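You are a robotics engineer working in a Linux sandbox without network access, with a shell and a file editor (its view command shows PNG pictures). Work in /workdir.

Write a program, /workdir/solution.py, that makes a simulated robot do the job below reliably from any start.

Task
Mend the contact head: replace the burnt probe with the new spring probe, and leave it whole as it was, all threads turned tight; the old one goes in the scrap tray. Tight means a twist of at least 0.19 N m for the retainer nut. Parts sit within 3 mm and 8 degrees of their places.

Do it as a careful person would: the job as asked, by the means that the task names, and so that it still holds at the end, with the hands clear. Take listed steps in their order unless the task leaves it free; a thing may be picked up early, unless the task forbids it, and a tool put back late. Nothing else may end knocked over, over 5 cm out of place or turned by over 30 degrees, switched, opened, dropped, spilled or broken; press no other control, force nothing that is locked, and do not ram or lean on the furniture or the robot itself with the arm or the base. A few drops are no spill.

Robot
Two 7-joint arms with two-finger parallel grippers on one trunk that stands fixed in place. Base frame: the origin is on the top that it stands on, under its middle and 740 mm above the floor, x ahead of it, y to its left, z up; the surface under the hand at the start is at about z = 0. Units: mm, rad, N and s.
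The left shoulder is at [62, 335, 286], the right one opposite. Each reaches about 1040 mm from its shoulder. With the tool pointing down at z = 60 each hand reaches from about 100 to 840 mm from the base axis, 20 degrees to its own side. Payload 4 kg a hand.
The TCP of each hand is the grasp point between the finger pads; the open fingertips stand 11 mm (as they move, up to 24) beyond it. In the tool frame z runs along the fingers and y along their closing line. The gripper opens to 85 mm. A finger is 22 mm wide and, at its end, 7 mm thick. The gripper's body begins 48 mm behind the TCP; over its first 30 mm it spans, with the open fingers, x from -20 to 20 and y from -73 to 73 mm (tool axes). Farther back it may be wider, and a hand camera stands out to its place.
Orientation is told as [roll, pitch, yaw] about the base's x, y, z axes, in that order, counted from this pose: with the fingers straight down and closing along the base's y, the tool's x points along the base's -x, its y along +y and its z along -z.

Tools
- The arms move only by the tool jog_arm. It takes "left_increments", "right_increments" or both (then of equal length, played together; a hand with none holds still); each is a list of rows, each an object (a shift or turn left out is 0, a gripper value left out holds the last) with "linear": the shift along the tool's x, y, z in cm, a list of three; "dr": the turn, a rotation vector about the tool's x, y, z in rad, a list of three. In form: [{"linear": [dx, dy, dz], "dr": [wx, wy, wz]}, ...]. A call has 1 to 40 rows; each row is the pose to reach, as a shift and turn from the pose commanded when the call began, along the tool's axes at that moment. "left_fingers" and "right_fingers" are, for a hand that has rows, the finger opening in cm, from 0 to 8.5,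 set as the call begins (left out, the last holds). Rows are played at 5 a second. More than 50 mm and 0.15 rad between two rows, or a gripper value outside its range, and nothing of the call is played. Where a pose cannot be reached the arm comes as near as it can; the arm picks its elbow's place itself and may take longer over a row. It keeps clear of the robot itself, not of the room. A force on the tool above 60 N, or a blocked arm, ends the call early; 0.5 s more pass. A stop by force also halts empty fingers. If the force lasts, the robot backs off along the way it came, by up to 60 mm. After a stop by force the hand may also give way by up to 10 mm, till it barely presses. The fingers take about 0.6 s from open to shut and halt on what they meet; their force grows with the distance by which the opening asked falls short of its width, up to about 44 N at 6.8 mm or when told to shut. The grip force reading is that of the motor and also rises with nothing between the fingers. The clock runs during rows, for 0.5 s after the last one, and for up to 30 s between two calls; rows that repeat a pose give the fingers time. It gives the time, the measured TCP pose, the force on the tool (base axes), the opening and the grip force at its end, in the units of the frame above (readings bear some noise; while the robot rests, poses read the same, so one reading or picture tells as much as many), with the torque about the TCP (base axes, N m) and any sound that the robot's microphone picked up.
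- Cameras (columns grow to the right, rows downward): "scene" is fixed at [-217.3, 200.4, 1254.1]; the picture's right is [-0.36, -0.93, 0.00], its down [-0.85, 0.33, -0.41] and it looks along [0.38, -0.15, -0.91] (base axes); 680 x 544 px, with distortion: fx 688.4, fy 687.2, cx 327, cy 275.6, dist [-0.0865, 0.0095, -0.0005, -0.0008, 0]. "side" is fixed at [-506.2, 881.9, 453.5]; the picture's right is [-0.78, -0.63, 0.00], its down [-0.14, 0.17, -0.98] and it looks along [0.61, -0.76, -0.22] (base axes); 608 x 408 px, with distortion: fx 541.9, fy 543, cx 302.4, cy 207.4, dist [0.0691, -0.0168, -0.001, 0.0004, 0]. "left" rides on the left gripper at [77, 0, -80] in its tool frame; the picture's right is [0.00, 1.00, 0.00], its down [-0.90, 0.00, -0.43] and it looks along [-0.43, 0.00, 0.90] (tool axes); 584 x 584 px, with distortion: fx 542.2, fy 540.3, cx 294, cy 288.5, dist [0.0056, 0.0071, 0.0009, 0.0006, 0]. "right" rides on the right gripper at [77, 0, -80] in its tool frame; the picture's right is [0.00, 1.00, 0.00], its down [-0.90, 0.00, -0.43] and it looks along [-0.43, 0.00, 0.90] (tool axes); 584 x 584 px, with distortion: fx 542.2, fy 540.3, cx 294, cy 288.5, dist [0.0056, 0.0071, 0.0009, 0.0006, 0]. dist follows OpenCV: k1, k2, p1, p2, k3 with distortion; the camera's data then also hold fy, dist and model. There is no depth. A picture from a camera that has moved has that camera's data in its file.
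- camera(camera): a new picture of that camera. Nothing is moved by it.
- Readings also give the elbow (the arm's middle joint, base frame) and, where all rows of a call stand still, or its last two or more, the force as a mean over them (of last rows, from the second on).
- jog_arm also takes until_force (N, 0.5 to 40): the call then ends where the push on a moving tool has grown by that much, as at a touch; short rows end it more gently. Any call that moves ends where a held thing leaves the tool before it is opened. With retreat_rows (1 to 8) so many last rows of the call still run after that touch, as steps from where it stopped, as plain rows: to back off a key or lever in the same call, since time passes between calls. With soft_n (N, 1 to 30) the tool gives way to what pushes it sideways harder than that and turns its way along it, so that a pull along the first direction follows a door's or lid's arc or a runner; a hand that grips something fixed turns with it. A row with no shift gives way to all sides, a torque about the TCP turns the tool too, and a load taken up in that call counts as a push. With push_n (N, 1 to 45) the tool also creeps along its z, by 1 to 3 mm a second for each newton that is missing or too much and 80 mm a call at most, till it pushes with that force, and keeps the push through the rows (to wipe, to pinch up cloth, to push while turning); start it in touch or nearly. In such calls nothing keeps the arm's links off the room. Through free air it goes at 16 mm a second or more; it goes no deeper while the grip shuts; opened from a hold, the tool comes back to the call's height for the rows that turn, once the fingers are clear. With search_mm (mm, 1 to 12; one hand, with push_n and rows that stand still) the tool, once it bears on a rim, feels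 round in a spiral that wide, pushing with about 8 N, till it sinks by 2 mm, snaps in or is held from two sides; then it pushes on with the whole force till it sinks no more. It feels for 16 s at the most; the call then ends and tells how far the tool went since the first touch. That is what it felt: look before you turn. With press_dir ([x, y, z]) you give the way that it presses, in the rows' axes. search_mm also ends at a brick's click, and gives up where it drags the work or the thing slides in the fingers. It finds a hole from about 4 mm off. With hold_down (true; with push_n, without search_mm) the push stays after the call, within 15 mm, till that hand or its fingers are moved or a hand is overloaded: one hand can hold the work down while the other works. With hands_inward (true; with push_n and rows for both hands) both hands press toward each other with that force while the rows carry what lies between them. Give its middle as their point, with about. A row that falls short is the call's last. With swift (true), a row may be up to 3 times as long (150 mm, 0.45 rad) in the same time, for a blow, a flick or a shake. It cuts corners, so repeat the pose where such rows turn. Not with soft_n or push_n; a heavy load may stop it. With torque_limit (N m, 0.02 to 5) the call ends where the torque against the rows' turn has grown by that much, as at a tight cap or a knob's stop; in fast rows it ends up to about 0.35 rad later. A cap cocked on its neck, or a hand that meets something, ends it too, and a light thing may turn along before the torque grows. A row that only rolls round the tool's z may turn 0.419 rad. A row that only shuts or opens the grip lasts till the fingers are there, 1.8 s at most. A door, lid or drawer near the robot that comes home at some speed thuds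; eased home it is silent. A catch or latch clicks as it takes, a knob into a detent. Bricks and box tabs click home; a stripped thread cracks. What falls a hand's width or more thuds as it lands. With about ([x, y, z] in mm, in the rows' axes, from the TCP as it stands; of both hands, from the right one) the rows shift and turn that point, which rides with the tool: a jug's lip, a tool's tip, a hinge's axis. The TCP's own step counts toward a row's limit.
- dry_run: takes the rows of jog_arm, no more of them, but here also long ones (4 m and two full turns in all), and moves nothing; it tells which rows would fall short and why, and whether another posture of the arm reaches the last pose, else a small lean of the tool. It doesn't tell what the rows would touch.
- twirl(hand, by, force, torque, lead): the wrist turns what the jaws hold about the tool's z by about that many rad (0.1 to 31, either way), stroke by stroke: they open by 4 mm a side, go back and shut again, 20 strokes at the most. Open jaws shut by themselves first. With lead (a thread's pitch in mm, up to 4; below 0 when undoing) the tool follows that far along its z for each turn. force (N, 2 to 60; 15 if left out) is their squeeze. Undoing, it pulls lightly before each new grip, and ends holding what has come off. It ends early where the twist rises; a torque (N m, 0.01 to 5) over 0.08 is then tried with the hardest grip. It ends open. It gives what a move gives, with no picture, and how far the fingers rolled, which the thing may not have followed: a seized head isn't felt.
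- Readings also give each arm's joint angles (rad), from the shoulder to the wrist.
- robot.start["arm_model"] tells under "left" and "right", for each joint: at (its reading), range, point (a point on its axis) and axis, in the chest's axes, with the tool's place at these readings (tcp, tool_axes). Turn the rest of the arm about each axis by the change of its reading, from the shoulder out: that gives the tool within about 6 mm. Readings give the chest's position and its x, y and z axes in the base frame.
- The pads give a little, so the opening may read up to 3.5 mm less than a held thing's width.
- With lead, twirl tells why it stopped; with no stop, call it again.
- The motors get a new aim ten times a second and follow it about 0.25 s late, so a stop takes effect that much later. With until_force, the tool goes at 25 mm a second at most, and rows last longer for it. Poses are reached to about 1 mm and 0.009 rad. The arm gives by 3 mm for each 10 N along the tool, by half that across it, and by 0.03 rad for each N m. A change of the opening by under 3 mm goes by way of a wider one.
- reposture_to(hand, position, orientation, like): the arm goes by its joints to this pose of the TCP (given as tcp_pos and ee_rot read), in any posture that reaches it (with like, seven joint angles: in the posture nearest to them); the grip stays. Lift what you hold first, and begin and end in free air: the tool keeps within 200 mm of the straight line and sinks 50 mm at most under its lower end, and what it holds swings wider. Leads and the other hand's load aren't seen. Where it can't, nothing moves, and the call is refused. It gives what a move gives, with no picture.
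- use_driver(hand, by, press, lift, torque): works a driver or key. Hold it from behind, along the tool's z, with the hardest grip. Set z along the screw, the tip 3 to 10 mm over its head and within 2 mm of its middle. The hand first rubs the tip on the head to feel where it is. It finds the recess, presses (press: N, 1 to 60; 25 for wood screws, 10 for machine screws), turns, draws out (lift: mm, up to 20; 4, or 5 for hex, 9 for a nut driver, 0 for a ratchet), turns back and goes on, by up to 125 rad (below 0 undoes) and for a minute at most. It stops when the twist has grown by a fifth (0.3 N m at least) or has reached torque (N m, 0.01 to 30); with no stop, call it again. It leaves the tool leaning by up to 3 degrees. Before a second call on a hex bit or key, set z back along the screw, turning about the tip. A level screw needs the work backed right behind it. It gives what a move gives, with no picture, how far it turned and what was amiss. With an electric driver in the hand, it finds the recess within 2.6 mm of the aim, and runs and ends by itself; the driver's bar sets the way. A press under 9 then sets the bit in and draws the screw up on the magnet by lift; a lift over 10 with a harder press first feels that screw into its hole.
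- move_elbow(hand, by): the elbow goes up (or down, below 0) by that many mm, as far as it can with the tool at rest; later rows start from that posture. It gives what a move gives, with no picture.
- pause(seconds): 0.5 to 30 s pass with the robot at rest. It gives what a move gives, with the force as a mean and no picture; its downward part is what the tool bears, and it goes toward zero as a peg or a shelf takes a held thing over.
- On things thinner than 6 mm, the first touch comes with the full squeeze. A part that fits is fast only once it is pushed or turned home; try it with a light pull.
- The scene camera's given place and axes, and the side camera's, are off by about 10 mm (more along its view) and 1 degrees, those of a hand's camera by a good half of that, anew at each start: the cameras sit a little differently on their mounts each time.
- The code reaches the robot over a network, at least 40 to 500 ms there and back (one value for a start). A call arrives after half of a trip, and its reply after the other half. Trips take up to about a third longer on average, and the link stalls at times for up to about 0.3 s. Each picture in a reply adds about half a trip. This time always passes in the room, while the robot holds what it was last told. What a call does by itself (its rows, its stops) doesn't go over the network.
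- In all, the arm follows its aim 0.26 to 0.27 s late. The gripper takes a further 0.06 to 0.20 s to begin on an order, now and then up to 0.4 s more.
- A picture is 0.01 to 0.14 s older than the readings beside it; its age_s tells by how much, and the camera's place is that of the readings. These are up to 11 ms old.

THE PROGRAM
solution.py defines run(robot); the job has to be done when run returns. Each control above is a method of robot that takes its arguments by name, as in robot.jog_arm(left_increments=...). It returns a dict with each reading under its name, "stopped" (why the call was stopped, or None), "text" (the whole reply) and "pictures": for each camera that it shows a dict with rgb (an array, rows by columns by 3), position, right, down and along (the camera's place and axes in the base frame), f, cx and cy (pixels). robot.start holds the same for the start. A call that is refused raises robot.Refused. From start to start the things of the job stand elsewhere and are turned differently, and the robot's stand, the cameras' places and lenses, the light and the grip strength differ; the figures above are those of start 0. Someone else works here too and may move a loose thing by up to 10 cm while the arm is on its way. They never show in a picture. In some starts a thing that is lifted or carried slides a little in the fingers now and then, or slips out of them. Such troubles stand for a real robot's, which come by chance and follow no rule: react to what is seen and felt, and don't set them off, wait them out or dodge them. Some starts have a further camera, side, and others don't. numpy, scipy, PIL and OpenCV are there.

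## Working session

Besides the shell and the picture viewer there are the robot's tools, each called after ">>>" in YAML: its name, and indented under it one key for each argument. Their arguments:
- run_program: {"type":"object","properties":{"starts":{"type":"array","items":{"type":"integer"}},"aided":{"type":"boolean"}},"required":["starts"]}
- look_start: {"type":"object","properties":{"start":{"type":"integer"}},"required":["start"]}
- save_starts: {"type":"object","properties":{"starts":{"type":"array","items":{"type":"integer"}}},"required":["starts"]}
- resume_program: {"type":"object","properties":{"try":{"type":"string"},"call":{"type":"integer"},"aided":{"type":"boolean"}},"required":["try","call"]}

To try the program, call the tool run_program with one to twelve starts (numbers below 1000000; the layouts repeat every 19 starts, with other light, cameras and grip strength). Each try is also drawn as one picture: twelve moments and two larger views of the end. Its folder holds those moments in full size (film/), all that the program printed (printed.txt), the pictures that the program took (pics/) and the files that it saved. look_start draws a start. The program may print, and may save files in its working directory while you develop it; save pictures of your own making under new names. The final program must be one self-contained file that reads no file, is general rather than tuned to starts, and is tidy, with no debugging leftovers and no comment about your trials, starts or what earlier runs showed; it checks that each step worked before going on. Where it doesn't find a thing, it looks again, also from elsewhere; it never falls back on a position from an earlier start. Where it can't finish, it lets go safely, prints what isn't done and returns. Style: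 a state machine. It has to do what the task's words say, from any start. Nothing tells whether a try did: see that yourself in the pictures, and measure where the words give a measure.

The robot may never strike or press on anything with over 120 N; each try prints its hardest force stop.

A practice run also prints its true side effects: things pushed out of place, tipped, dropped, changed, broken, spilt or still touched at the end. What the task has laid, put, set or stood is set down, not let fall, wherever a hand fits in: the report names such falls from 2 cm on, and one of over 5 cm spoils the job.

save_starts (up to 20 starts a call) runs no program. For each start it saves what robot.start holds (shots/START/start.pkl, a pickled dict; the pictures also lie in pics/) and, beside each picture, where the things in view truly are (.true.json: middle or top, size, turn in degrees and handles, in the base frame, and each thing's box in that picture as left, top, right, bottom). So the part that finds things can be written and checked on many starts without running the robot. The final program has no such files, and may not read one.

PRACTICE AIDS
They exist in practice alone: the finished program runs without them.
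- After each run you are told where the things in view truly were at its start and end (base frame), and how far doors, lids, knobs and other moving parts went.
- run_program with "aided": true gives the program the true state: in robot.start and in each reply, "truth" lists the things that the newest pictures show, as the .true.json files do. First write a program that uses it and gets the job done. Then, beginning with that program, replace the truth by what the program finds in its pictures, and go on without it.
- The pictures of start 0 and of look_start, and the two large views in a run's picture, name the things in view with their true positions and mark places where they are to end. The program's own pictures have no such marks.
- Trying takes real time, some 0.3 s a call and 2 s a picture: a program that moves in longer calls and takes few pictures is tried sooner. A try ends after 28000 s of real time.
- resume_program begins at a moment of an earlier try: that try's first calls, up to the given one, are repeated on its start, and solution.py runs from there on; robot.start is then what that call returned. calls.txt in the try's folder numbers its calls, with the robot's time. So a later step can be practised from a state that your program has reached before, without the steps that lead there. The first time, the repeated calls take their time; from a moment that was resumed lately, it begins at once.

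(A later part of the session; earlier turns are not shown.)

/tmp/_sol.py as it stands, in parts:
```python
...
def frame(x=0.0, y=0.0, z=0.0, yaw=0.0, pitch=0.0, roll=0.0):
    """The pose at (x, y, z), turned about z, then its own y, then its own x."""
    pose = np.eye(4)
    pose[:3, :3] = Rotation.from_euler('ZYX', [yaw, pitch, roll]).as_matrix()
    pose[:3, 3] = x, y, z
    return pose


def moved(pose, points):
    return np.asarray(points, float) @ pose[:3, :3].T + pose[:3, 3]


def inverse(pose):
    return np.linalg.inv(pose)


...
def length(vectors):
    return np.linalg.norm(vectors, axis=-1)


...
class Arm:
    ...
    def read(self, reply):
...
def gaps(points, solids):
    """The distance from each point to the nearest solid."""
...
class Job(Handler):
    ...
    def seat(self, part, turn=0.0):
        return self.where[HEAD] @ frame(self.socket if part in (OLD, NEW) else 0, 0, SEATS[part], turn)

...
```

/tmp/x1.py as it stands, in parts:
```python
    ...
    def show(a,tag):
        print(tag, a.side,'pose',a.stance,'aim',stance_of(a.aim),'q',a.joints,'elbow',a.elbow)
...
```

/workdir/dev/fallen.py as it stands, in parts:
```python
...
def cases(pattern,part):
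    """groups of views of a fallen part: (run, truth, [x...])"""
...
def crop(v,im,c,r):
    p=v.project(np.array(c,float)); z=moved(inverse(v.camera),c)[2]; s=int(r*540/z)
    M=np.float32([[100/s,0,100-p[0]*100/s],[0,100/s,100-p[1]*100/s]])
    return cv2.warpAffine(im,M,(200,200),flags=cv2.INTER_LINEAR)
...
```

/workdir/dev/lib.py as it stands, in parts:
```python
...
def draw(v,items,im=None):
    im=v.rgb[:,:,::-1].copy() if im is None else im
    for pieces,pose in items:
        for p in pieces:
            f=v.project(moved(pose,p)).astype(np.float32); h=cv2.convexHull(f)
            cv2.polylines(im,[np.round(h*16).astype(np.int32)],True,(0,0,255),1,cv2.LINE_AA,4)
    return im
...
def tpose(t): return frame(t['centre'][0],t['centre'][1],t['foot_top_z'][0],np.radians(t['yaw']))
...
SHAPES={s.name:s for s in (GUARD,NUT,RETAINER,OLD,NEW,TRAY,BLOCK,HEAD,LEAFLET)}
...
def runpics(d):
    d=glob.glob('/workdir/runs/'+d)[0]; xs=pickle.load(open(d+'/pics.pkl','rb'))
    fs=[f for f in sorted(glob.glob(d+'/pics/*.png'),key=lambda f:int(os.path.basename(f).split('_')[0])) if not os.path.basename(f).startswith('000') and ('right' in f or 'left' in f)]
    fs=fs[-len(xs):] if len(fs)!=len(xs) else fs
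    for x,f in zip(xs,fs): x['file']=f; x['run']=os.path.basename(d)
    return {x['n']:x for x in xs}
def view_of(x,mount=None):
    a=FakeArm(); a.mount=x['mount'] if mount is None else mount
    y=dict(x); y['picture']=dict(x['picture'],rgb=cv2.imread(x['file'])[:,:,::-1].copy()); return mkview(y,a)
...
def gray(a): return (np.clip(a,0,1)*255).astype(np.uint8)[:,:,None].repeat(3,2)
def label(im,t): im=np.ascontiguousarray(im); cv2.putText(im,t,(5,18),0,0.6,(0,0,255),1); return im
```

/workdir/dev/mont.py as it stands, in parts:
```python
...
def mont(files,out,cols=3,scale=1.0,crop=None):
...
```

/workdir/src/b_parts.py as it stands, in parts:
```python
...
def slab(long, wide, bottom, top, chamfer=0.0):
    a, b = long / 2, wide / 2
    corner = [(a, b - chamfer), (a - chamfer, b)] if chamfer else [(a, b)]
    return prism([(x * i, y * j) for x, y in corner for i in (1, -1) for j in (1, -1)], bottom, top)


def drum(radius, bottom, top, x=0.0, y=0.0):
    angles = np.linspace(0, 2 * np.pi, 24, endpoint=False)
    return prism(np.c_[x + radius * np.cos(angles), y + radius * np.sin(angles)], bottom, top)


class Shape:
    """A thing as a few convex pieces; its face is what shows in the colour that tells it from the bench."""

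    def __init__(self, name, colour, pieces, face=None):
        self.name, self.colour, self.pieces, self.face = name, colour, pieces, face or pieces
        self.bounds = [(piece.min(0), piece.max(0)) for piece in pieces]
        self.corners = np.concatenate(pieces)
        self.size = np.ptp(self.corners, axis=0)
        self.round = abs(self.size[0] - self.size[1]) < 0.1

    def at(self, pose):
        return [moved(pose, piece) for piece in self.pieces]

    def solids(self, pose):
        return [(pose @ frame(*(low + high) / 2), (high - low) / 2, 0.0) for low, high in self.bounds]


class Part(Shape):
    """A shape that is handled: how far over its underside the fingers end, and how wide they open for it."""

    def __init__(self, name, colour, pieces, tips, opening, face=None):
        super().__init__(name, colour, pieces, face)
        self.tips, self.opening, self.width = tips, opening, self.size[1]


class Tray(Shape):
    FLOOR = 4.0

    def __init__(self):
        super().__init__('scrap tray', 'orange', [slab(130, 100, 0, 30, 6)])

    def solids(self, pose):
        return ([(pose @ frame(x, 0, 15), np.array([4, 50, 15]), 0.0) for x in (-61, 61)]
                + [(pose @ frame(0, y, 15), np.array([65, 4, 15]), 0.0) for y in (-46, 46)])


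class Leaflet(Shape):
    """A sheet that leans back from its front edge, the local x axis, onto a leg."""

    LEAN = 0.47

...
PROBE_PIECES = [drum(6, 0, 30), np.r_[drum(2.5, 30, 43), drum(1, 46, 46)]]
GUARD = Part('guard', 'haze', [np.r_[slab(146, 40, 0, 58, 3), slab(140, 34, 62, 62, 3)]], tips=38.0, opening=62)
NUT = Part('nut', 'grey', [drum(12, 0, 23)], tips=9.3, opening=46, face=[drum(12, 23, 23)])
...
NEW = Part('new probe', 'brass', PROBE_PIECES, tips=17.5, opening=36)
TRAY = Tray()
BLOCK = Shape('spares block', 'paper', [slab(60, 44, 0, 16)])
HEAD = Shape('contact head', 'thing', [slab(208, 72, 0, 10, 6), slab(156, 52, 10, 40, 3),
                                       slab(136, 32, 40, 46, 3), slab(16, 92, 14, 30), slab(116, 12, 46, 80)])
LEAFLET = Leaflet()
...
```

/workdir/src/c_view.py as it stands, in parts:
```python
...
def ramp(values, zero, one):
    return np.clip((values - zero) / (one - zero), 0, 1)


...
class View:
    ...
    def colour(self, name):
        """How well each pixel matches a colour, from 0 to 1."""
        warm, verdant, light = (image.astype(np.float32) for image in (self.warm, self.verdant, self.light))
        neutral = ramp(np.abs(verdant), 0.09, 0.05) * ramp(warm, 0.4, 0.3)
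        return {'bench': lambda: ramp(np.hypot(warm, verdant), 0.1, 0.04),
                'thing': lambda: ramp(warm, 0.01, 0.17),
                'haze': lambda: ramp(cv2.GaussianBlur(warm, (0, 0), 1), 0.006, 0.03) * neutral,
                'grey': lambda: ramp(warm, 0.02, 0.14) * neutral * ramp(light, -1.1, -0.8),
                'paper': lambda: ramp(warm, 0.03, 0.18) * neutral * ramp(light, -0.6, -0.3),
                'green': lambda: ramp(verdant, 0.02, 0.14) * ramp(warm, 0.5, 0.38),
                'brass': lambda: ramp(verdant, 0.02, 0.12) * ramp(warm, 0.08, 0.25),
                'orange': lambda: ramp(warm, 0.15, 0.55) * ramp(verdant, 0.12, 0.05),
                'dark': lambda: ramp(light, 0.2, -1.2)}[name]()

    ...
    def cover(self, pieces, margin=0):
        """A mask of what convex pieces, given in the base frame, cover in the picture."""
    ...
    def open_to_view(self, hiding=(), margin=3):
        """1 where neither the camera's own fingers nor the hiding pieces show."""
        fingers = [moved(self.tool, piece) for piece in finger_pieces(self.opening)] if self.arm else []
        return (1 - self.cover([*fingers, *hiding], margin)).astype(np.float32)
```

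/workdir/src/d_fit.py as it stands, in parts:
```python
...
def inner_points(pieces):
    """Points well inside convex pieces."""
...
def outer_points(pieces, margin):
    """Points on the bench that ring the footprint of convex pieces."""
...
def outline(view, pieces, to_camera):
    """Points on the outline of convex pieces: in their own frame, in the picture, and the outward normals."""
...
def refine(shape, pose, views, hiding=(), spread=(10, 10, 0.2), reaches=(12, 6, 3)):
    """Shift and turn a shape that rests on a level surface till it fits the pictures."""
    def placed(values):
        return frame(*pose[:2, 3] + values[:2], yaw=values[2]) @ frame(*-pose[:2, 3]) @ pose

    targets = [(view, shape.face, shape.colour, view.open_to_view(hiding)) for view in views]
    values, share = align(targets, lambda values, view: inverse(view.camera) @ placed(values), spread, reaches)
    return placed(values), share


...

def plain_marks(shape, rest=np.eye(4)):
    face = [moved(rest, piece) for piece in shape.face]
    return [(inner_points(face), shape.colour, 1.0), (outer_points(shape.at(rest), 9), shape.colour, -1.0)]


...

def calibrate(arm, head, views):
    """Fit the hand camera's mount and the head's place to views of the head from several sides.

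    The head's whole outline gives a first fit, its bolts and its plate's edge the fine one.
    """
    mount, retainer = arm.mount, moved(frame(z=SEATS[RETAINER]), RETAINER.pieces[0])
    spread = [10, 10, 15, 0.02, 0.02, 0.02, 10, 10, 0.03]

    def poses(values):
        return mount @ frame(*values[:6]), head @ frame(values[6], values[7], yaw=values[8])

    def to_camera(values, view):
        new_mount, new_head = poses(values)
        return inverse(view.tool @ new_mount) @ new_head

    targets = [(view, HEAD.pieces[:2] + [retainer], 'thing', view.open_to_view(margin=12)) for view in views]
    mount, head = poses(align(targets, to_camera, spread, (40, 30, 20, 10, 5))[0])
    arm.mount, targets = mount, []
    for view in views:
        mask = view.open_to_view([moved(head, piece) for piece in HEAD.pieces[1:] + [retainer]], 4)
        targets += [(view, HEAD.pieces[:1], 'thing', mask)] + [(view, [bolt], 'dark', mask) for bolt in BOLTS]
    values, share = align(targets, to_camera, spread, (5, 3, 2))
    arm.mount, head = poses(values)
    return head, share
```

View /workdir/v/m1.png

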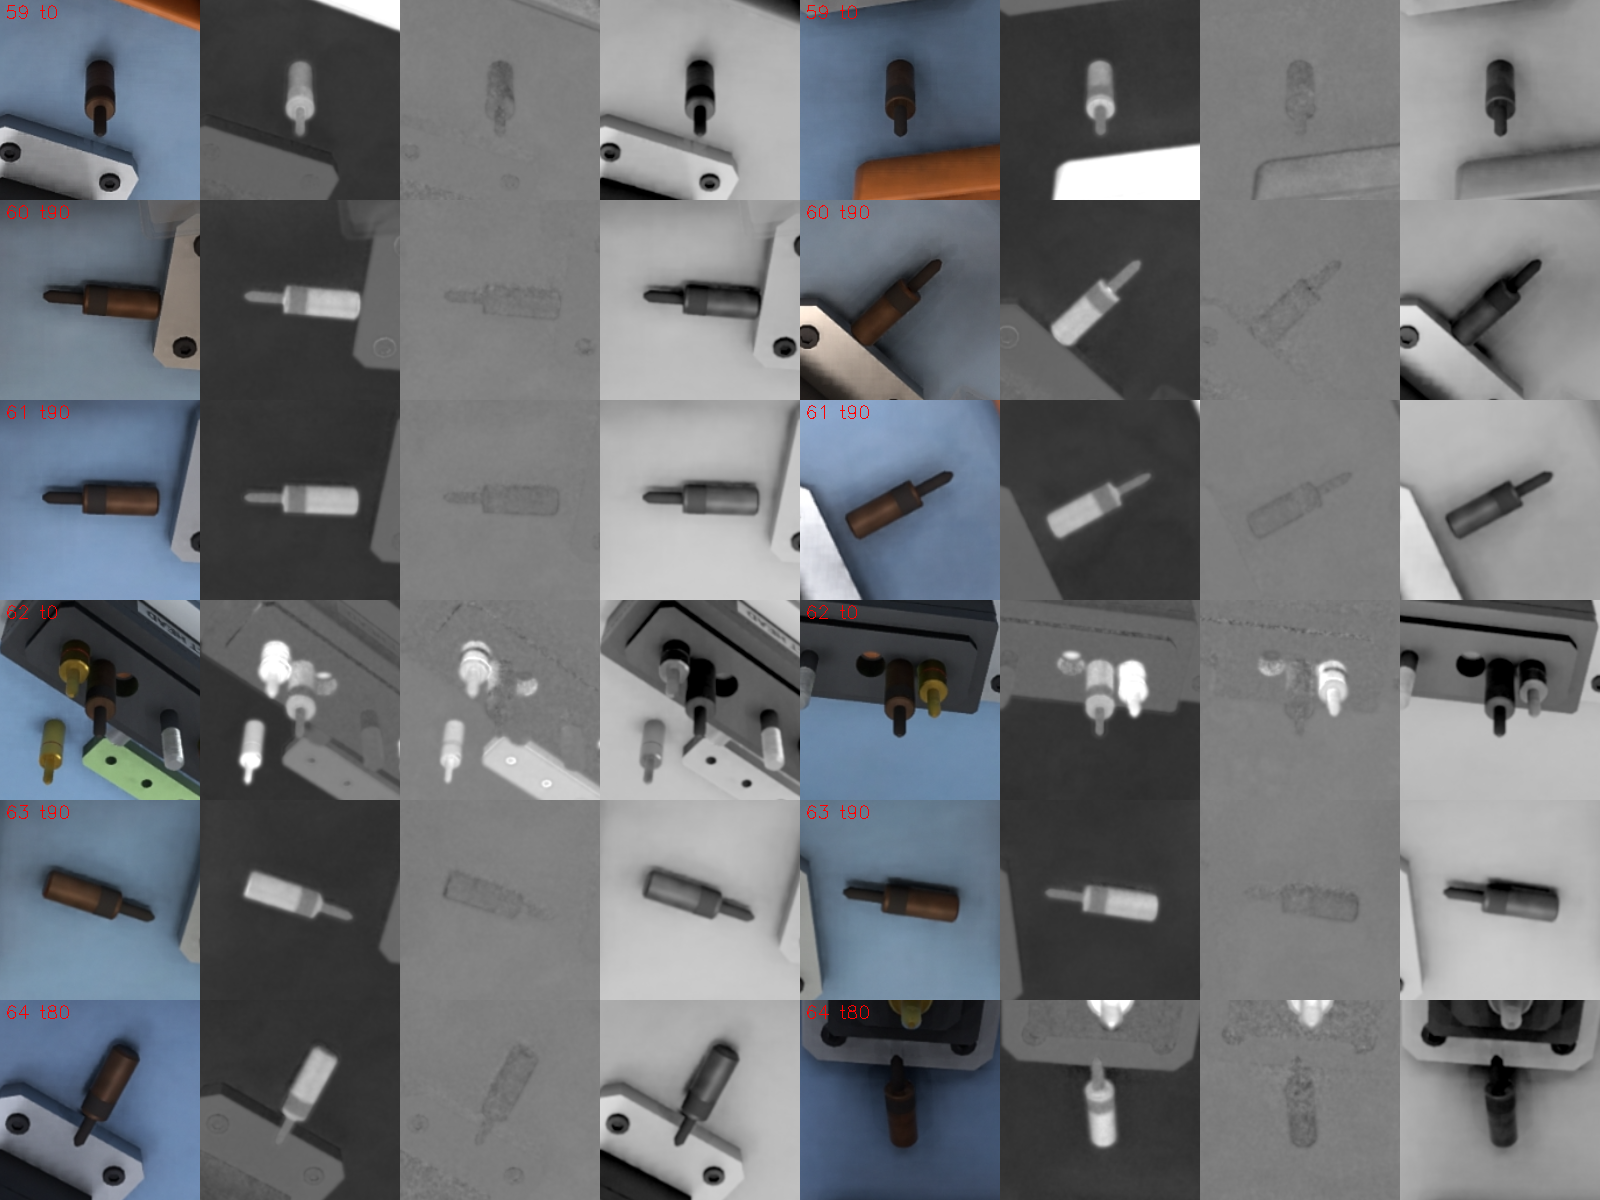

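View /workdir/v/m2.png

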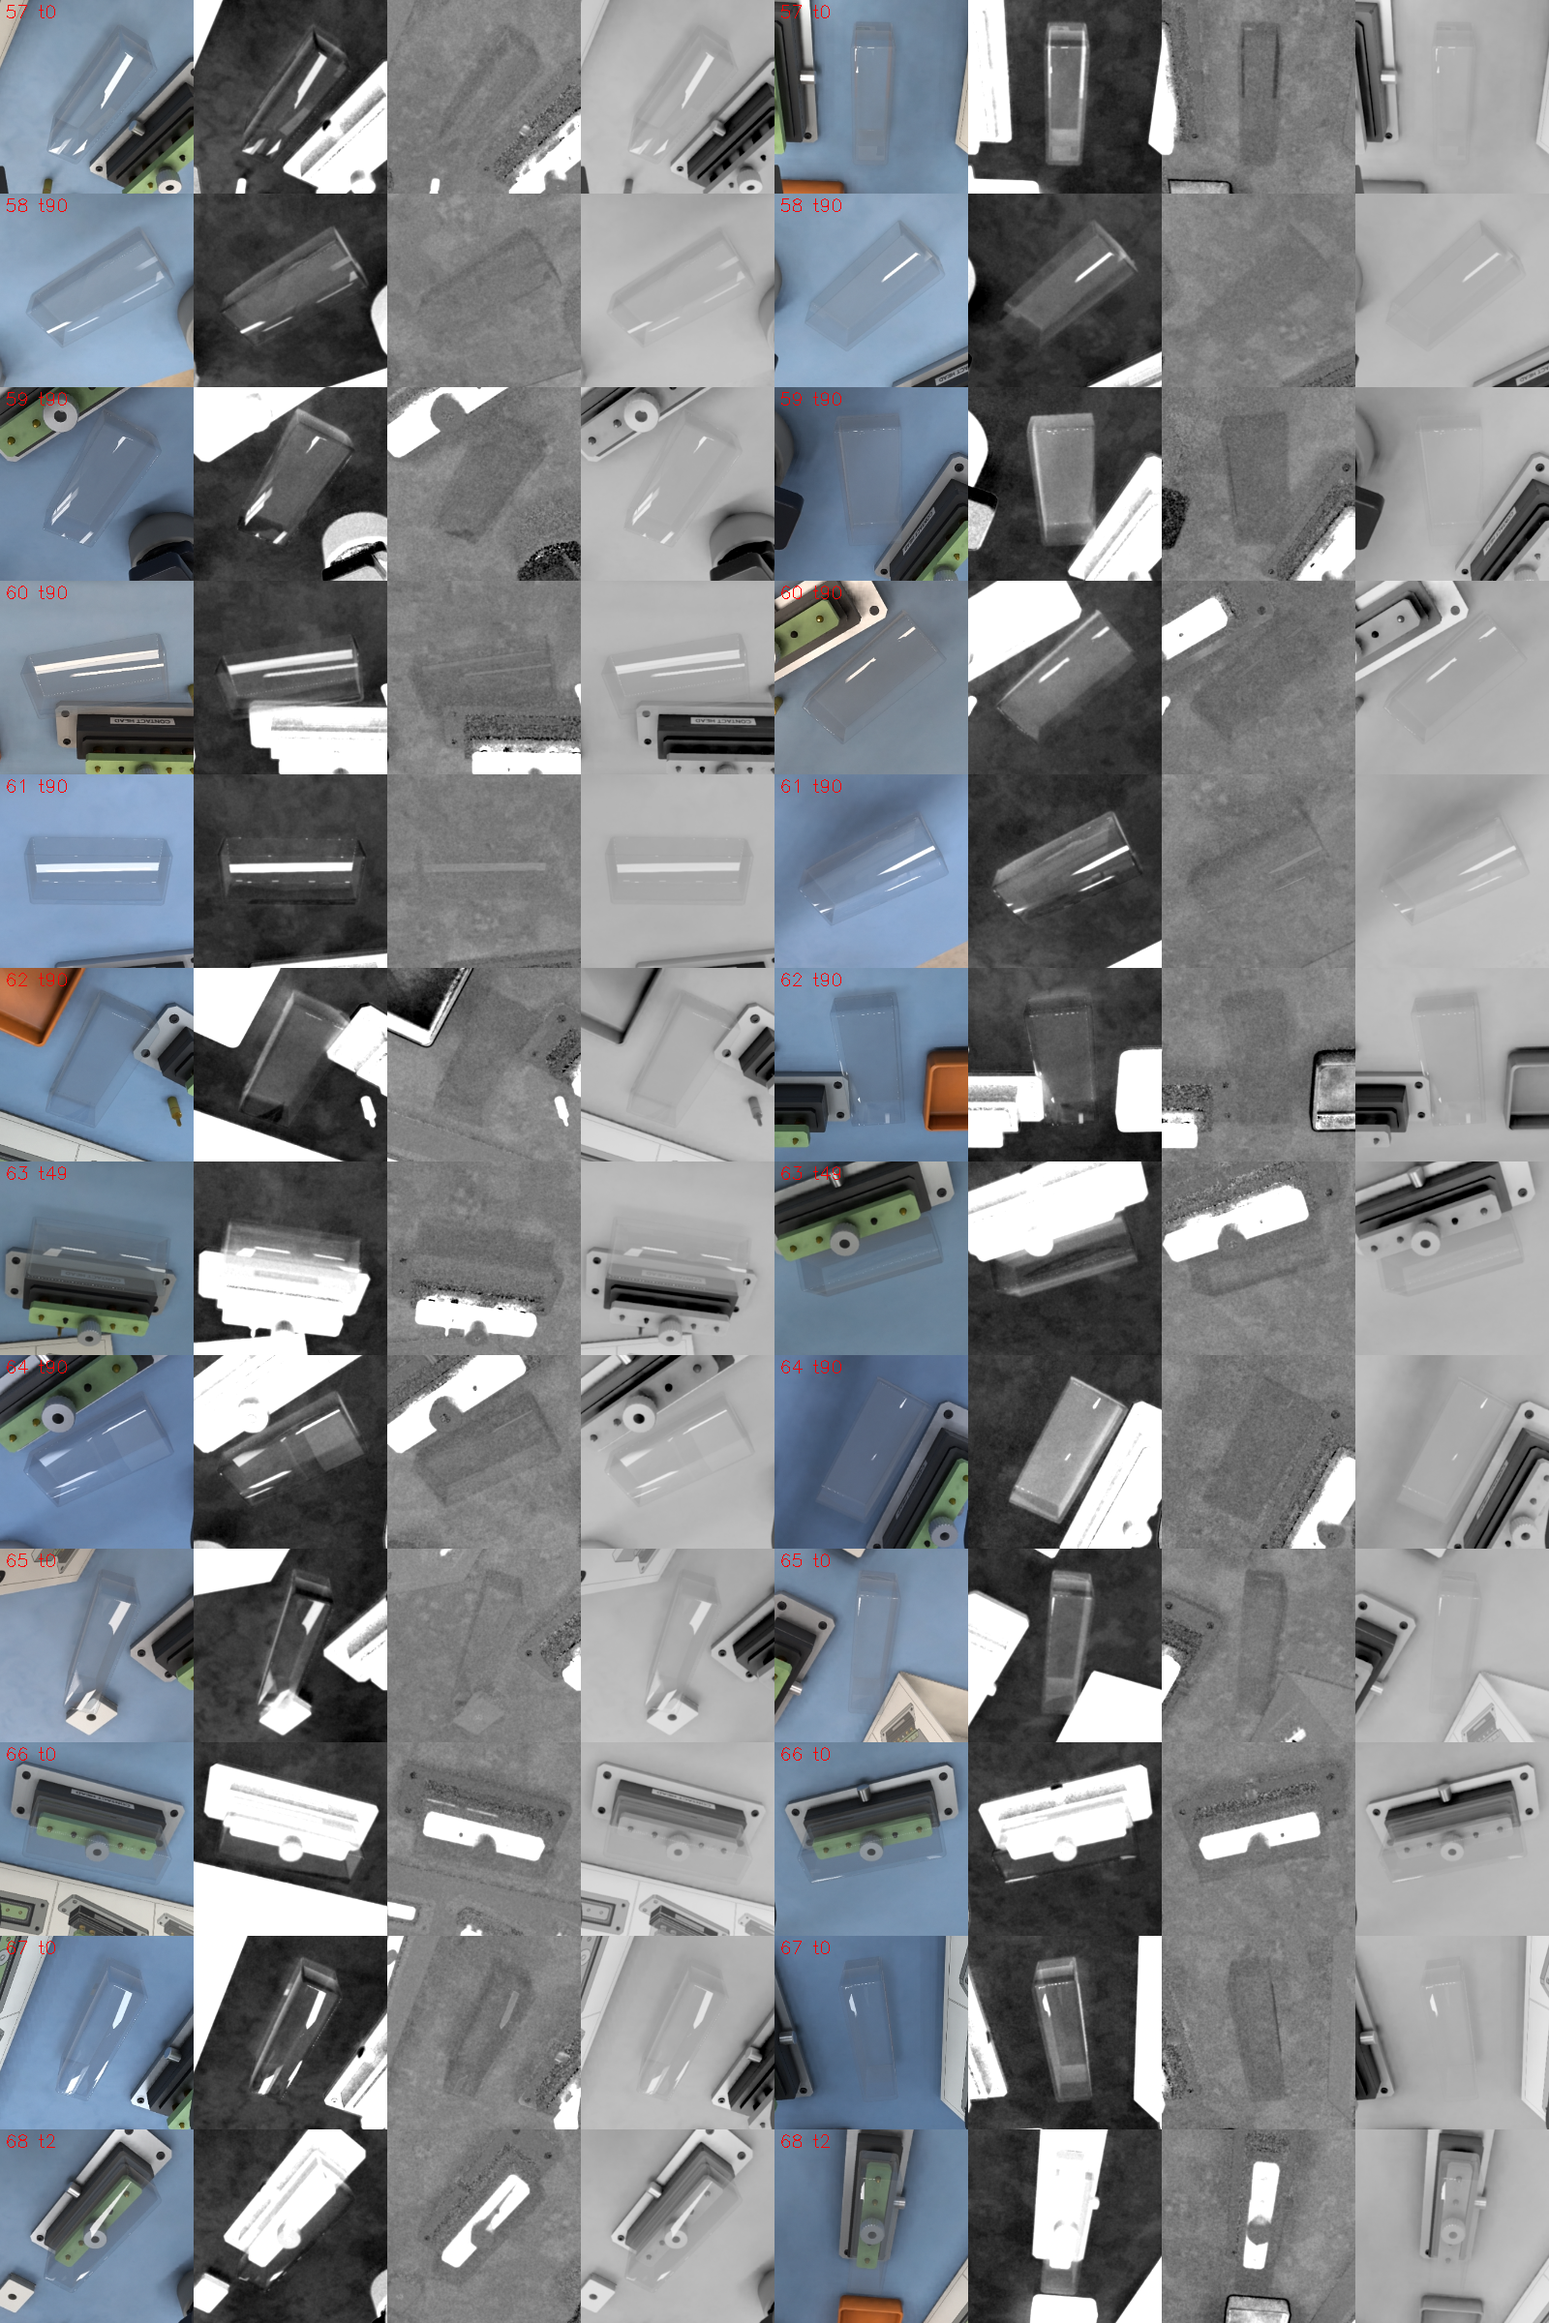

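```bash
cd /workdir && cp -r src src_v1 && python3 - <<'E'
import re
p='src/b_parts.py'; s=open(p).read()
a=s.index('class Shape:'); b=s.index('class Tray(Shape):')
s=s[:a]+'''class Shape:
    """A thing as a few convex pieces, and the colour that tells it from the bench."""

    def __init__(self, name, colour, pieces):
        self.name, self.colour, self.pieces = name, colour, pieces
        self.bounds = [(piece.min(0), piece.max(0)) for piece in pieces]
        self.corners = np.concatenate(pieces)
        self.size = np.ptp(self.corners, axis=0)
        self.middle = np.array([0, 0, self.size[2] / 2])
        self.round = abs(self.size[0] - self.size[1]) < 0.1

    def at(self, pose):
        return [moved(pose, piece) for piece in self.pieces]

    def face(self, pose):
        """The pieces that show in the shape's colour at this pose."""
        return self.pieces

    def solids(self, pose):
        return [(pose @ frame(*(low + high) / 2), (high - low) / 2, 0.0) for low, high in self.bounds]

    def likenesses(self, pose):
        """The poses in which the shape has the same outline."""
        flips = [(0, 0)] if self.round else [(0, 0), (np.pi, 0)] + [(0, np.pi), (np.pi, np.pi)] * isinstance(self, Part)
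        return [pose @ frame(*self.middle, yaw, 0, roll) @ frame(*-self.middle) for yaw, roll in flips]


class Part(Shape):
    """A shape that is handled.

    tips is how far over its underside the fingers end, and opening how wide they
    open for it. It can rest on the bench at these leans (pitch, roll); the nearer
    one is to the start of the list, the fewer regrasps stand the part upright.
    """

    def __init__(self, name, colour, pieces, tips, opening, leans):
        super().__init__(name, colour, pieces)
        self.tips, self.opening, self.width = tips, opening, self.size[1]
        turns = [frame(pitch=pitch, roll=roll) @ frame(*-self.middle) for pitch, roll in np.radians([(0, 0), *leans])]
        self.rests = [frame(z=-moved(turn, self.corners)[:, 2].min()) @ turn for turn in turns]


class Nut(Part):
    """A knurled drum on a collar. Its upright sides mirror the bench, so they do not show."""

    def __init__(self):
        super().__init__('nut', 'grey', [drum(7.7, 0, 10), drum(12, 10, 23)], 9.3, 46, [(67, 0), (90, 0), (180, 0)])
        self.top, self.underside = [drum(12, 23, 23)], [self.pieces[0], drum(12, 10, 10)]

    def face(self, pose):
        return self.top if pose[2, 2] > 0.95 else self.underside if pose[2, 2] < -0.95 else self.pieces


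'''+s[b:]
a=s.index("GUARD = Part("); b=s.index('TRAY = Tray()')
s=s[:a]+'''GUARD = Part('guard', 'haze', [np.r_[slab(146, 40, 0, 58, 3), slab(140, 34, 62, 62, 3)]], 38.0, 62,
             [(90, 0), (-90, 0), (0, 90), (0, -90), (0, 180)])
NUT = Nut()
RETAINER = Part('retainer', 'green', [slab(130, 24, 0, 10, 4)], 1.8, 46, [])
OLD = Part('burnt probe', 'brown', PROBE_PIECES, 17.5, 32, [(90, 0)])
NEW = Part('new probe', 'brass', PROBE_PIECES, 17.5, 36, [(90, 0)])
'''+s[b:]
open(p,'w').write(s)
p='src/c_view.py'; s=open(p).read()
s=s.replace("""'haze': lambda: ramp(cv2.GaussianBlur(warm, (0, 0), 1), 0.006, 0.03) * neutral,""","""'haze': lambda: ramp(cv2.GaussianBlur(warm - 0.8 * verdant, (0, 0), 1.2), 0.008, 0.032),""")
s=s.replace("""                'orange':""","""                'brown': lambda: ramp(warm, 0.2, 0.3) * ramp(verdant, 0.09, 0.04) * ramp(light, -0.2, -0.5),
                'orange':""")
open(p,'w').write(s)
p='src/d_fit.py'; s=open(p).read()
s=s.replace("targets = [(view, shape.face, shape.colour","targets = [(view, shape.face(pose), shape.colour")
a=s.index('def plain_marks'); b=s.index('def calibrate')
s=s[:a]+'''def plain_marks(shape):
    return [(inner_points(shape.face(np.eye(4))), shape.colour, 1.0), (outer_points(shape.pieces, 9), shape.colour, -1.0)]


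'''+s[b:]
open(p,'w').write(s)
E
cat > src/d_sight.py <<'E'
class Sighting:
    """What some views say about a part that may lie anyhow.

    Each pixel speaks for or against being part of it, and a pose scores the sum
    over its outlines. Pixels of things that look like the part say nothing, and
    those of things that may hide it say little against it.
    """

    def __init__(self, part, views, alike, hiding):
        self.part, self.views = part, views
        self.cameras = [inverse(view.camera) for view in views]
        self.random = np.random.default_rng(0)
        self.votes = []
        for view in views:
            votes = (2 * view.colour(part.colour) - 1) * view.open_to_view(alike)
            if part is GUARD:
                votes *= cv2.erode(np.float32(np.hypot(view.warm, view.verdant) < 0.12), np.ones((5, 5)))
            votes = np.where(view.cover(hiding, 2), np.maximum(votes, -0.3), votes)
            _, blobs, stats, _ = cv2.connectedComponentsWithStats(np.uint8(votes > 0))
            largest = 5 * np.prod(np.sort(part.size)[1:]) * (view.focal[0] / view.camera[2, 3]) ** 2
            self.votes.append(np.where((blobs > 0) & (stats[blobs, cv2.CC_STAT_AREA] > largest), 0, votes))

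    def tally(self, poses):
        """For each pose the sum of the votes within its outlines, and their area."""
        faces = [self.part.face(pose) for pose in poses]
        points = np.concatenate([moved(pose, piece) for pose, face in zip(poses, faces) for piece in face])
        sums = np.zeros((len(poses), 2))
        for view, camera, votes in zip(self.views, self.cameras, self.votes):
            pixels = np.clip(np.round(view.pixels(moved(camera, points))), -300, 900).astype(np.int32)
            for index, face in enumerate(faces):
                count = sum(map(len, face))
                flat, pixels = pixels[:count], pixels[count:]
                x, y, wide, high = cv2.boundingRect(flat)
                window = votes[max(y, 0):max(y + high, 0), max(x, 0):max(x + wide, 0)]
                if window.size:
                    mask, flat = np.zeros(window.shape, np.uint8), flat - np.int32([max(x, 0), max(y, 0)])
                    for piece in face:
                        cv2.fillConvexPoly(mask, cv2.convexHull(flat[:len(piece)]), 1)
                        flat = flat[len(piece):]
                    area = cv2.countNonZero(mask)
                    sums[index] += cv2.mean(window, mask)[0] * area, area
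        return sums.T

    def guesses(self, poses):
        """These poses, turned at random and shifted level to where the views have the part's colour."""
        poses = np.array([frame(yaw=yaw) for yaw in self.random.uniform(0, 2 * np.pi, len(poses))]) @ poses
        for view, votes, batch in zip(self.views, self.votes, np.array_split(poses, len(self.views))):
            weights = np.maximum(cv2.blur(votes, (7, 7)) - 0.3, 1e-9).astype(float).ravel()
            rows, columns = np.unravel_index(self.random.choice(weights.size, len(batch), p=weights / weights.sum()), votes.shape)
            rays = np.c_[(np.c_[columns, rows] - view.centre) / view.focal, np.ones(len(batch))] @ view.camera[:3, :3].T
            middles = batch[:, :3, :3] @ self.part.middle + batch[:, :3, 3]
            spots = view.camera[:3, 3] + rays * ((middles[:, 2] - view.camera[2, 3]) / np.minimum(rays[:, 2], -0.3))[:, None]
            batch[:, :2, 3] += spots[:, :2] - middles[:, :2]
        return poses

    def improve(self, poses, reach, level=True, solids=()):
        """The best pose that steps of up to this reach lead to from these poses, and its score.

        A level step only slides the part and turns it about the vertical. No corner may sink into the solids.
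        """
        part = self.part

        def scored(poses):
            corners = part.corners[::1 + 3 * part.round] @ poses[:, :3, :3].transpose(0, 2, 1) + poses[:, None, :3, 3]
            sunk = np.maximum(0, -1.5 - np.minimum(gaps(corners, solids), corners[..., 2]).min(1))
            votes, area = self.tally(poses)
            return votes - 0.03 * sunk * area

        arms = np.array([length(np.delete(part.size, axis)) / 2.5 for axis in range(3)])
        scores = scored(poses)
        for limit in np.geomspace(reach, 1, 12 if level else 36):
            keep = np.argsort(-scores)[:6]
            parents = poses[self.random.choice(keep, 48)]
            steps = self.random.normal(size=(48, 6)) * limit * self.random.uniform(0.15, 1, (48, 1))
            turns = np.einsum('nij,nj->ni', parents[:, :3, :3], steps[:, 3:] / arms)
            if level:
                steps[:, 2], turns = 0, turns * [0, 0, 1]
            children = parents.copy()
            children[:, :3, :3] = Rotation.from_rotvec(turns).as_matrix() @ parents[:, :3, :3]
            children[:, :3, 3] += steps[:, :3] + (parents - children)[:, :3, :3] @ part.middle
            poses, scores = np.r_[poses[keep], children], np.r_[scores[keep], scored(children)]
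        return poses[scores.argmax()], scores.max()

    def best_pose(self, seats, solids):
        """The pose that fits best, and its mean vote: one of the seats, at rest on the bench, or else askew."""
        part, reach = self.part, self.part.size.max() / 6
        rests = [rest for rest in part.rests if part.round or rest[2, :3].sum() > 0]
        found = [self.improve(self.guesses(np.array([rest] * 300)), reach, solids=solids) for rest in rests]
        found += [self.improve(seat[None], 1) for seat in seats]
        pose, score = max(found, key=lambda item: item[1])
        askew = np.array([frame(0, 0, height, 0, pitch, roll) @ frame(*-part.middle) for height, pitch, roll in
                          self.random.uniform([5, -np.pi / 2, -np.pi], [120, np.pi / 2, np.pi], (600, 3))])
        starts = [self.guesses(askew), np.array([item[0] for item in found])]
        free, better = max((self.improve(poses, reach, False, solids) for poses in starts), key=lambda item: item[1])
        self.debug = found, (free, better)
        if better > score + 0.05 * abs(score):
            pose = free
        votes, area = self.tally([pose])[:, 0]
        return pose, votes / max(area, 1)
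E
cat > dev/t1.py <<'E'
__name__='x'; exec(open('/workdir/dev/fallen.py').read())
import time
np.set_printoptions(precision=1,suppress=True,linewidth=200)
def masks(x,part):
    W={SHAPES[k]:p for k,p in x['where'].items() if k!=part.name}
    head=W[HEAD]
    hiding=[p for s,pose in W.items() for p in s.at(pose)]
    if part in (GUARD,NUT): alike=[p for s,pose in W.items() if part is GUARD or s in (HEAD,BLOCK,LEAFLET,GUARD) for p in (s.at(pose) if s is not HEAD or part is GUARD else s.at(pose)[:4])]
    else:
        alike=LEAFLET.at(W[LEAFLET]) if LEAFLET in W else []
        if part is OLD: alike+=TRAY.at(W[TRAY])
        if part is NEW: alike+=[p for u in (-52,-26,52) for p in NEW.at(head@frame(u,0,32))]
    sol=[s for sh,pose in W.items() if sh in (HEAD,TRAY,BLOCK) for s in sh.solids(pose)[:4]]
    seats={GUARD:[40],NUT:[79.5],RETAINER:[62],OLD:[],NEW:[]}[part]
    return alike,hiding,sol,[head@frame(z=z) for z in seats]
for name in sys.argv[2].split(','):
    part=SHAPES[name]; ims=[]
    for run,t,xs in cases(sys.argv[1],name):
        for sel in ([xs[-5:]] if len(sys.argv)<4 else [xs[:1]]):
            vs=[view_of(x) for x in sel]; alike,hiding,sol,seats=masks(xs[-1],part)
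            t0=time.time(); S=Sighting(part,vs,alike,hiding); pose,sh=S.best_pose(seats,sol)
            c=moved(pose,part.middle); f,(fp,fs)=S.debug
            print(name[:5],run[-2:],'err',c-t['centre'],'tilt %.0f/%d'%(np.degrees(np.arccos(np.clip(pose[2,2],-1,1))),t['tilt']),'share %.2f'%sh,'rel',np.array([s for _,s in f])/max(fs,1)*100,'free err',moved(fp,part.middle)-t['centre'],'%.0f'%np.degrees(np.arccos(np.clip(fp[2,2],-1,1))),'%.1fs'%(time.time()-t0),flush=True)
            r=max(30,part.size.max()*0.7)
            for v,vo in list(zip(vs,S.votes))[-4:]:
                ims.append(label(crop(v,draw(v,[(part.pieces,pose)],gray(vo/2+0.5)),t['centre'],r),run[-2:]))
    mont.mont(ims,'/workdir/v/m_%s.png'%name[:3],8,1.0)
E
(python3 dev/t1.py '013*' 'guard,retainer' > /tmp/a.txt &  python3 dev/t1.py '013*' 'nut,burnt probe,new probe' > /tmp/b.txt; wait); cat /tmp/a.txt /tmp/b.txt
```

```text
guard 57 err [0.7 0.  0. ] tilt 0/0 share 0.40 rel [ 99.7  23.4  48.5 -72.9] free err [ 0.3  0.7 -0.8] 1 6.4s
guard 58 err [-0.3 -0.4  0. ] tilt 90/90 share 0.48 rel [83.4 48.6 99.4 -0.8] free err [-1.2 -0.4 -0.8] 89 5.8s
guard 59 err [ 1.  -0.3  0. ] tilt 90/90 share 0.68 rel [ 79.9  45.7  99.4 -15.5] free err [ 1.1  0.1 -1.3] 90 6.7s
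guard 60 err [ 0.2 -0.   0. ] tilt 90/90 share 0.72 rel [80.3 21.6 99.7  2.8] free err [ 0.5  0.  -0.9] 90 8.7s
guard 61 err [-0.4 -0.3  0. ] tilt 90/90 share 0.23 rel [72.4 31.1 97.4 -5.1] free err [-0.7 -0.6 -1.1] 90 7.1s
guard 62 err [ 2.8 -2.4  0. ] tilt 90/90 share 0.44 rel [ 72.1  12.7  98.5 -16.7] free err [ 3.  -1.2 -1.2] 90 7.8s
guard 63 err [-0.1  1.6  0.2] tilt 49/49 share 0.43 rel [ 84.1   0.9  86.1 -18.2] free err [-0.1  1.6  0.2] 49 9.1s
guard 64 err [-0.   0.3  0. ] tilt 90/90 share 0.71 rel [76.2 17.3 99.7 -6.9] free err [-0.2  0.4 -0.9] 90 8.7s
guard 65 err [-0.4  0.4  0. ] tilt 0/0 share 0.32 rel [ 99.   42.7  47.3 -48.1] free err [-0.5  0.   0.2] 1 7.4s
guard 66 err [-219.5 -103.2   46.5] tilt 113/0 share 0.28 rel [78.5 57.8 76.3  7.2] free err [-219.5 -103.2   46.5] 113 4.5s
guard 67 err [0.5 0.  0. ] tilt 0/0 share 0.67 rel [ 99.7  23.4  72.  -31.7] free err [ 1.2 -0.1 -1.1] 0 7.3s
guard 68 err [ 1.5 -1.  -3. ] tilt 0/2 share 0.11 rel [68.4 47.1 61.6 96. ] free err [ 0.7 -1.  -4. ] 1 4.4s
retai 59 err [-0.7  0.3  0. ] tilt 0/180 share 0.97 rel [ 99.6 -48.8] free err [-0.5  0.1  0.5] 1 3.7s
retai 60 err [-0.1 -0.2  0. ] tilt 0/180 share 0.97 rel [100.  -13.3] free err [-0.  -0.1  0.4] 2 2.9s
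retai 61 err [-0.5  0.1 -0. ] tilt 0/0 share 0.95 rel [ 99.8 -10.5] free err [0.3 0.1 0.7] 4 3.7s
retai 62 err [-0.6  0.4  0. ] tilt 0/0 share 0.97 rel [ 99.8 -32.2] free err [-0.3  0.1  0.8] 179 3.3s
retai 63 err [-0.4 -0.3  0. ] tilt 0/0 share 0.97 rel [99.9 -3.4] free err [-0.1 -0.5  0.5] 0 2.4s
retai 64 err [0.5 0.5 0. ] tilt 0/0 share 0.98 rel [ 99.7 -21.9] free err [0.6 0.1 0.8] 1 3.8s
retai 67 err [ 0.5 -0.5  0. ] tilt 0/0 share 0.92 rel [ 16.6 100. ] free err [ 0.7 -0.8 -0. ] 2 3.1s
nut 57 err [-148.5   -6.4  -54.6] tilt 78/0 share 0.56 rel [56.4 80.5 81.5 59.8 76.7] free err [-148.5   -6.4  -54.6] 78 3.3s
nut 58 err [-0.1  0.3 -0.2] tilt 3/0 share 0.32 rel [19.8 27.9 27.8 19.  95. ] free err [-0.1  0.3 -0.2] 3 3.7s
nut 59 err [ 1.3 -1.2  2.8] tilt 162/90 share 0.77 rel [77.7 83.2 92.6 92.8  0. ] free err [ 1.3 -1.2  2.8] 162 4.4s
nut 60 err [ 0.7 -0.5  1. ] tilt 90/67 share 0.62 rel [91.3 97.6 98.3 91.7  0. ] free err [0.3 0.3 0.8] 77 2.7s
nut 61 err [ 0.3  0.5 -0.5] tilt 180/180 share 0.72 rel [ 39.5  66.7  65.1 100.  -49.9] free err [ 0.3  0.4 -0.7] 177 4.9s
nut 62 err [ 29.3 104.4  -0.4] tilt 67/90 share 0.82 rel [69.6 95.9 95.8 73.4  0. ] free err [ 35.9 102.9  18.8] 105 5.0s
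nut 63 err [0.1 0.5 0.6] tilt 67/67 share 0.71 rel [58.  99.9 89.5 82.5  0. ] free err [0.3 0.4 0.4] 69 4.9s
nut 64 err [  -1.9 -132.4  117.2] tilt 99/0 share 0.49 rel [72.  39.2 39.1 37.2  0. ] free err [  -1.9 -132.4  117.2] 99 4.3s
nut 65 err [ 0.3 -0.2 -0.7] tilt 6/0 share 0.39 rel [24.1 46.7 46.1 30.1 91.7] free err [ 0.3 -0.2 -0.7] 6 4.4s
nut 67 err [0.4 0.3 0. ] tilt 90/90 share 0.60 rel [ 68.8  89.2 100.   90.6  -2.6] free err [0.4 0.3 0. ] 90 5.9s
burnt 59 err [ 13.9 139.8 108.2] tilt 40/0 share 0.50 rel [  6.4 -47.9] free err [ 13.9 139.8 108.2] 40 4.7s
burnt 60 err [-1.7  0.6  0. ] tilt 90/90 share 0.39 rel [17.1 99.2] free err [-2.3  0.5 -0.5] 91 5.1s
burnt 61 err [ 0.7 -0.2 -1. ] tilt 93/90 share 0.15 rel [ 9.1 92.5] free err [ 0.7 -0.2 -1. ] 93 4.5s
burnt 62 err [ 0.1  0.5 -0.9] tilt 0/0 share 0.37 rel [-23.8 -73.9] free err [ 0.1  0.5 -0.9] 0 5.5s
burnt 63 err [0.  1.1 0. ] tilt 90/90 share 0.20 rel [-29.2  97.8] free err [ 0.1 -0.4 -0.9] 93 5.0s
burnt 64 err [  1.2 -13.4  -3. ] tilt 107/80 share 0.15 rel [-56.1  67.3] free err [  1.2 -13.4  -3. ] 107 5.1s
new p 59 err [0.2 0.6 0. ] tilt 90/90 share 0.62 rel [16.4 99.7] free err [-0.   0.1 -0.4] 88 4.5s
new p 61 err [102.1   3.5   0. ] tilt 90/90 share 0.57 rel [44.8 95.3] free err [102.   -2.    5.3] 103 4.8s
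new p 62 err [-76.   29.4   0. ] tilt 90/90 share 0.87 rel [57.3 95.3] free err [-65.7  32.    6. ] 99 3.7s
new p 63 err [ -19.9 -202.1  -50.4] tilt 98/0 share 0.81 rel [28.6 82.7] free err [ -19.9 -202.1  -50.4] 98 2.6s
```

```bash
cd /workdir && cat > dev/t2.py <<'E'
__name__='x'; exec(open('/workdir/dev/fallen.py').read())
np.set_printoptions(precision=2,suppress=True,linewidth=200)
def stats(v,pieces):
    m=cv2.erode(v.cover(pieces)*v.open_to_view().astype(np.uint8),np.ones((3,3)))>0
    if m.sum()<20: return None
    return np.array([np.percentile(a[m].astype(float),[10,50,90]) for a in (v.warm,v.verdant,v.light)]).ravel()
for name in ('burnt probe','new probe','retainer'):
    part=SHAPES[name]
    for run,t,xs in cases('013*',name):
        x=xs[-2]; v=view_of(x); c=np.array(t['centre']); 
        print(name[:5],run[-2:],stats(v,[slab(6,6,-3,3)+c+([0,0,-8] if t['tilt']==0 and part is not RETAINER else [0,0,0])]) if part is not RETAINER else stats(v,[moved(tpose(t),RETAINER.pieces[0])]))
for r in ('012_start39','012_start42','012_start45','012_start48','012_start53','012_start40'):
    xs=[x for x in runpics(r).values() if x['state']=='scrap_burnt_probe' and 'burnt probe' in x['where'] and x['where']['burnt probe'][2,3]<10]
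    x=xs[0]; v=view_of(x)
    print(r,'old',stats(v,[moved(x['where']['burnt probe'],PROBE_PIECES[0])])); print('          tray',stats(v,TRAY.at(x['where']['scrap tray'])))
    ims=globals().setdefault('ims',[]); c=moved(x['where']['burnt probe'],[0,0,20])
    ims+=[crop(v,v.rgb[:,:,::-1].copy(),c,60),crop(v,gray(v.warm.astype(float)),c,60),crop(v,gray(v.light.astype(float)*.4+.7),c,60),crop(v,gray(v.colour('brown')),c,60)]
mont.mont(ims,'/workdir/v/m.png',8,1.0)
E
python3 dev/t2.py
```

```text
burnt 59 [ 0.22  0.27  0.39 -0.07 -0.04 -0.03 -1.45 -1.38 -1.17]
burnt 60 [ 0.25  0.26  0.29 -0.04 -0.03 -0.01 -1.48 -1.41 -1.37]
burnt 61 [ 0.22  0.24  0.39 -0.04 -0.03 -0.02 -1.26 -1.19 -1.01]
burnt 62 [ 0.23  0.29  0.45 -0.06 -0.02  0.   -1.77 -1.7  -1.61]
burnt 63 [ 0.23  0.24  0.32 -0.05 -0.03 -0.01 -1.39 -1.08 -0.91]
burnt 64 [ 0.25  0.39  0.48 -0.08 -0.05 -0.02 -1.78 -1.55 -1.26]
new p 59 [ 0.64  0.72  0.77  0.25  0.31  0.34 -0.59 -0.44 -0.02]
new p 61 [ 0.48  0.7   0.73  0.21  0.3   0.32 -0.7  -0.5   0.19]
new p 62 [ 0.61  0.68  0.74  0.27  0.31  0.34 -0.72 -0.31 -0.01]
new p 63 [ 0.5   0.55  0.64  0.07  0.25  0.29 -1.06 -0.93 -0.69]
retai 59 [ 0.21  0.28  0.28  0.24  0.28  0.29 -0.54 -0.03  0.05]
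retai 60 [ 0.16  0.26  0.27  0.22  0.25  0.27 -1.34 -0.07 -0.02]
retai 61 [ 0.18  0.25  0.25  0.2   0.23  0.24 -0.53  0.01  0.05]
retai 62 [ 0.14  0.25  0.26  0.22  0.24  0.26 -1.    0.06  0.11]
retai 63 [ 0.14  0.26  0.26  0.23  0.25  0.27 -1.2  -0.09 -0.03]
retai 64 [ 0.22  0.27  0.28  0.24  0.27  0.28 -0.31 -0.03  0.04]
retai 67 [ 0.25  0.27  0.28  0.24  0.27  0.28 -0.24 -0.1  -0.05]
012_start39 old [ 0.31  0.49  0.92 -0.08 -0.04  0.05 -1.63 -1.39 -1.12]
          tray [ 0.64  0.72  0.96 -0.06 -0.02  0.07 -1.19 -0.53 -0.32]
012_start42 old [ 0.28  0.45  0.63 -0.08 -0.06 -0.03 -1.63 -1.24 -1.06]
          tray [ 0.57  0.69  0.95 -0.1  -0.07  0.05 -1.33 -0.7  -0.41]
012_start45 old [ 0.26  0.48  0.84 -0.07 -0.04  0.04 -1.46 -1.29 -1.08]
          tray [ 0.56  0.69  0.99 -0.08 -0.04  0.11 -1.18 -0.48 -0.3 ]
012_start48 old [ 0.27  0.47  0.88 -0.08 -0.04  0.05 -1.54 -1.38 -1.2 ]
          tray [ 0.58  0.7   0.98 -0.08 -0.03  0.09 -1.17 -0.54 -0.31]
012_start53 old [ 0.32  0.52  0.96 -0.08 -0.04  0.06 -1.76 -1.5  -0.94]
          tray [ 0.61  0.68  0.95 -0.08 -0.05  0.06 -1.27 -0.52 -0.3 ]
012_start40 old [ 0.34  0.53  1.   -0.09 -0.04  0.05 -1.74 -1.46 -1.06]
          tray [ 0.62  0.76  0.98 -0.07 -0.01  0.05 -1.22 -0.56 -0.3 ]
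```

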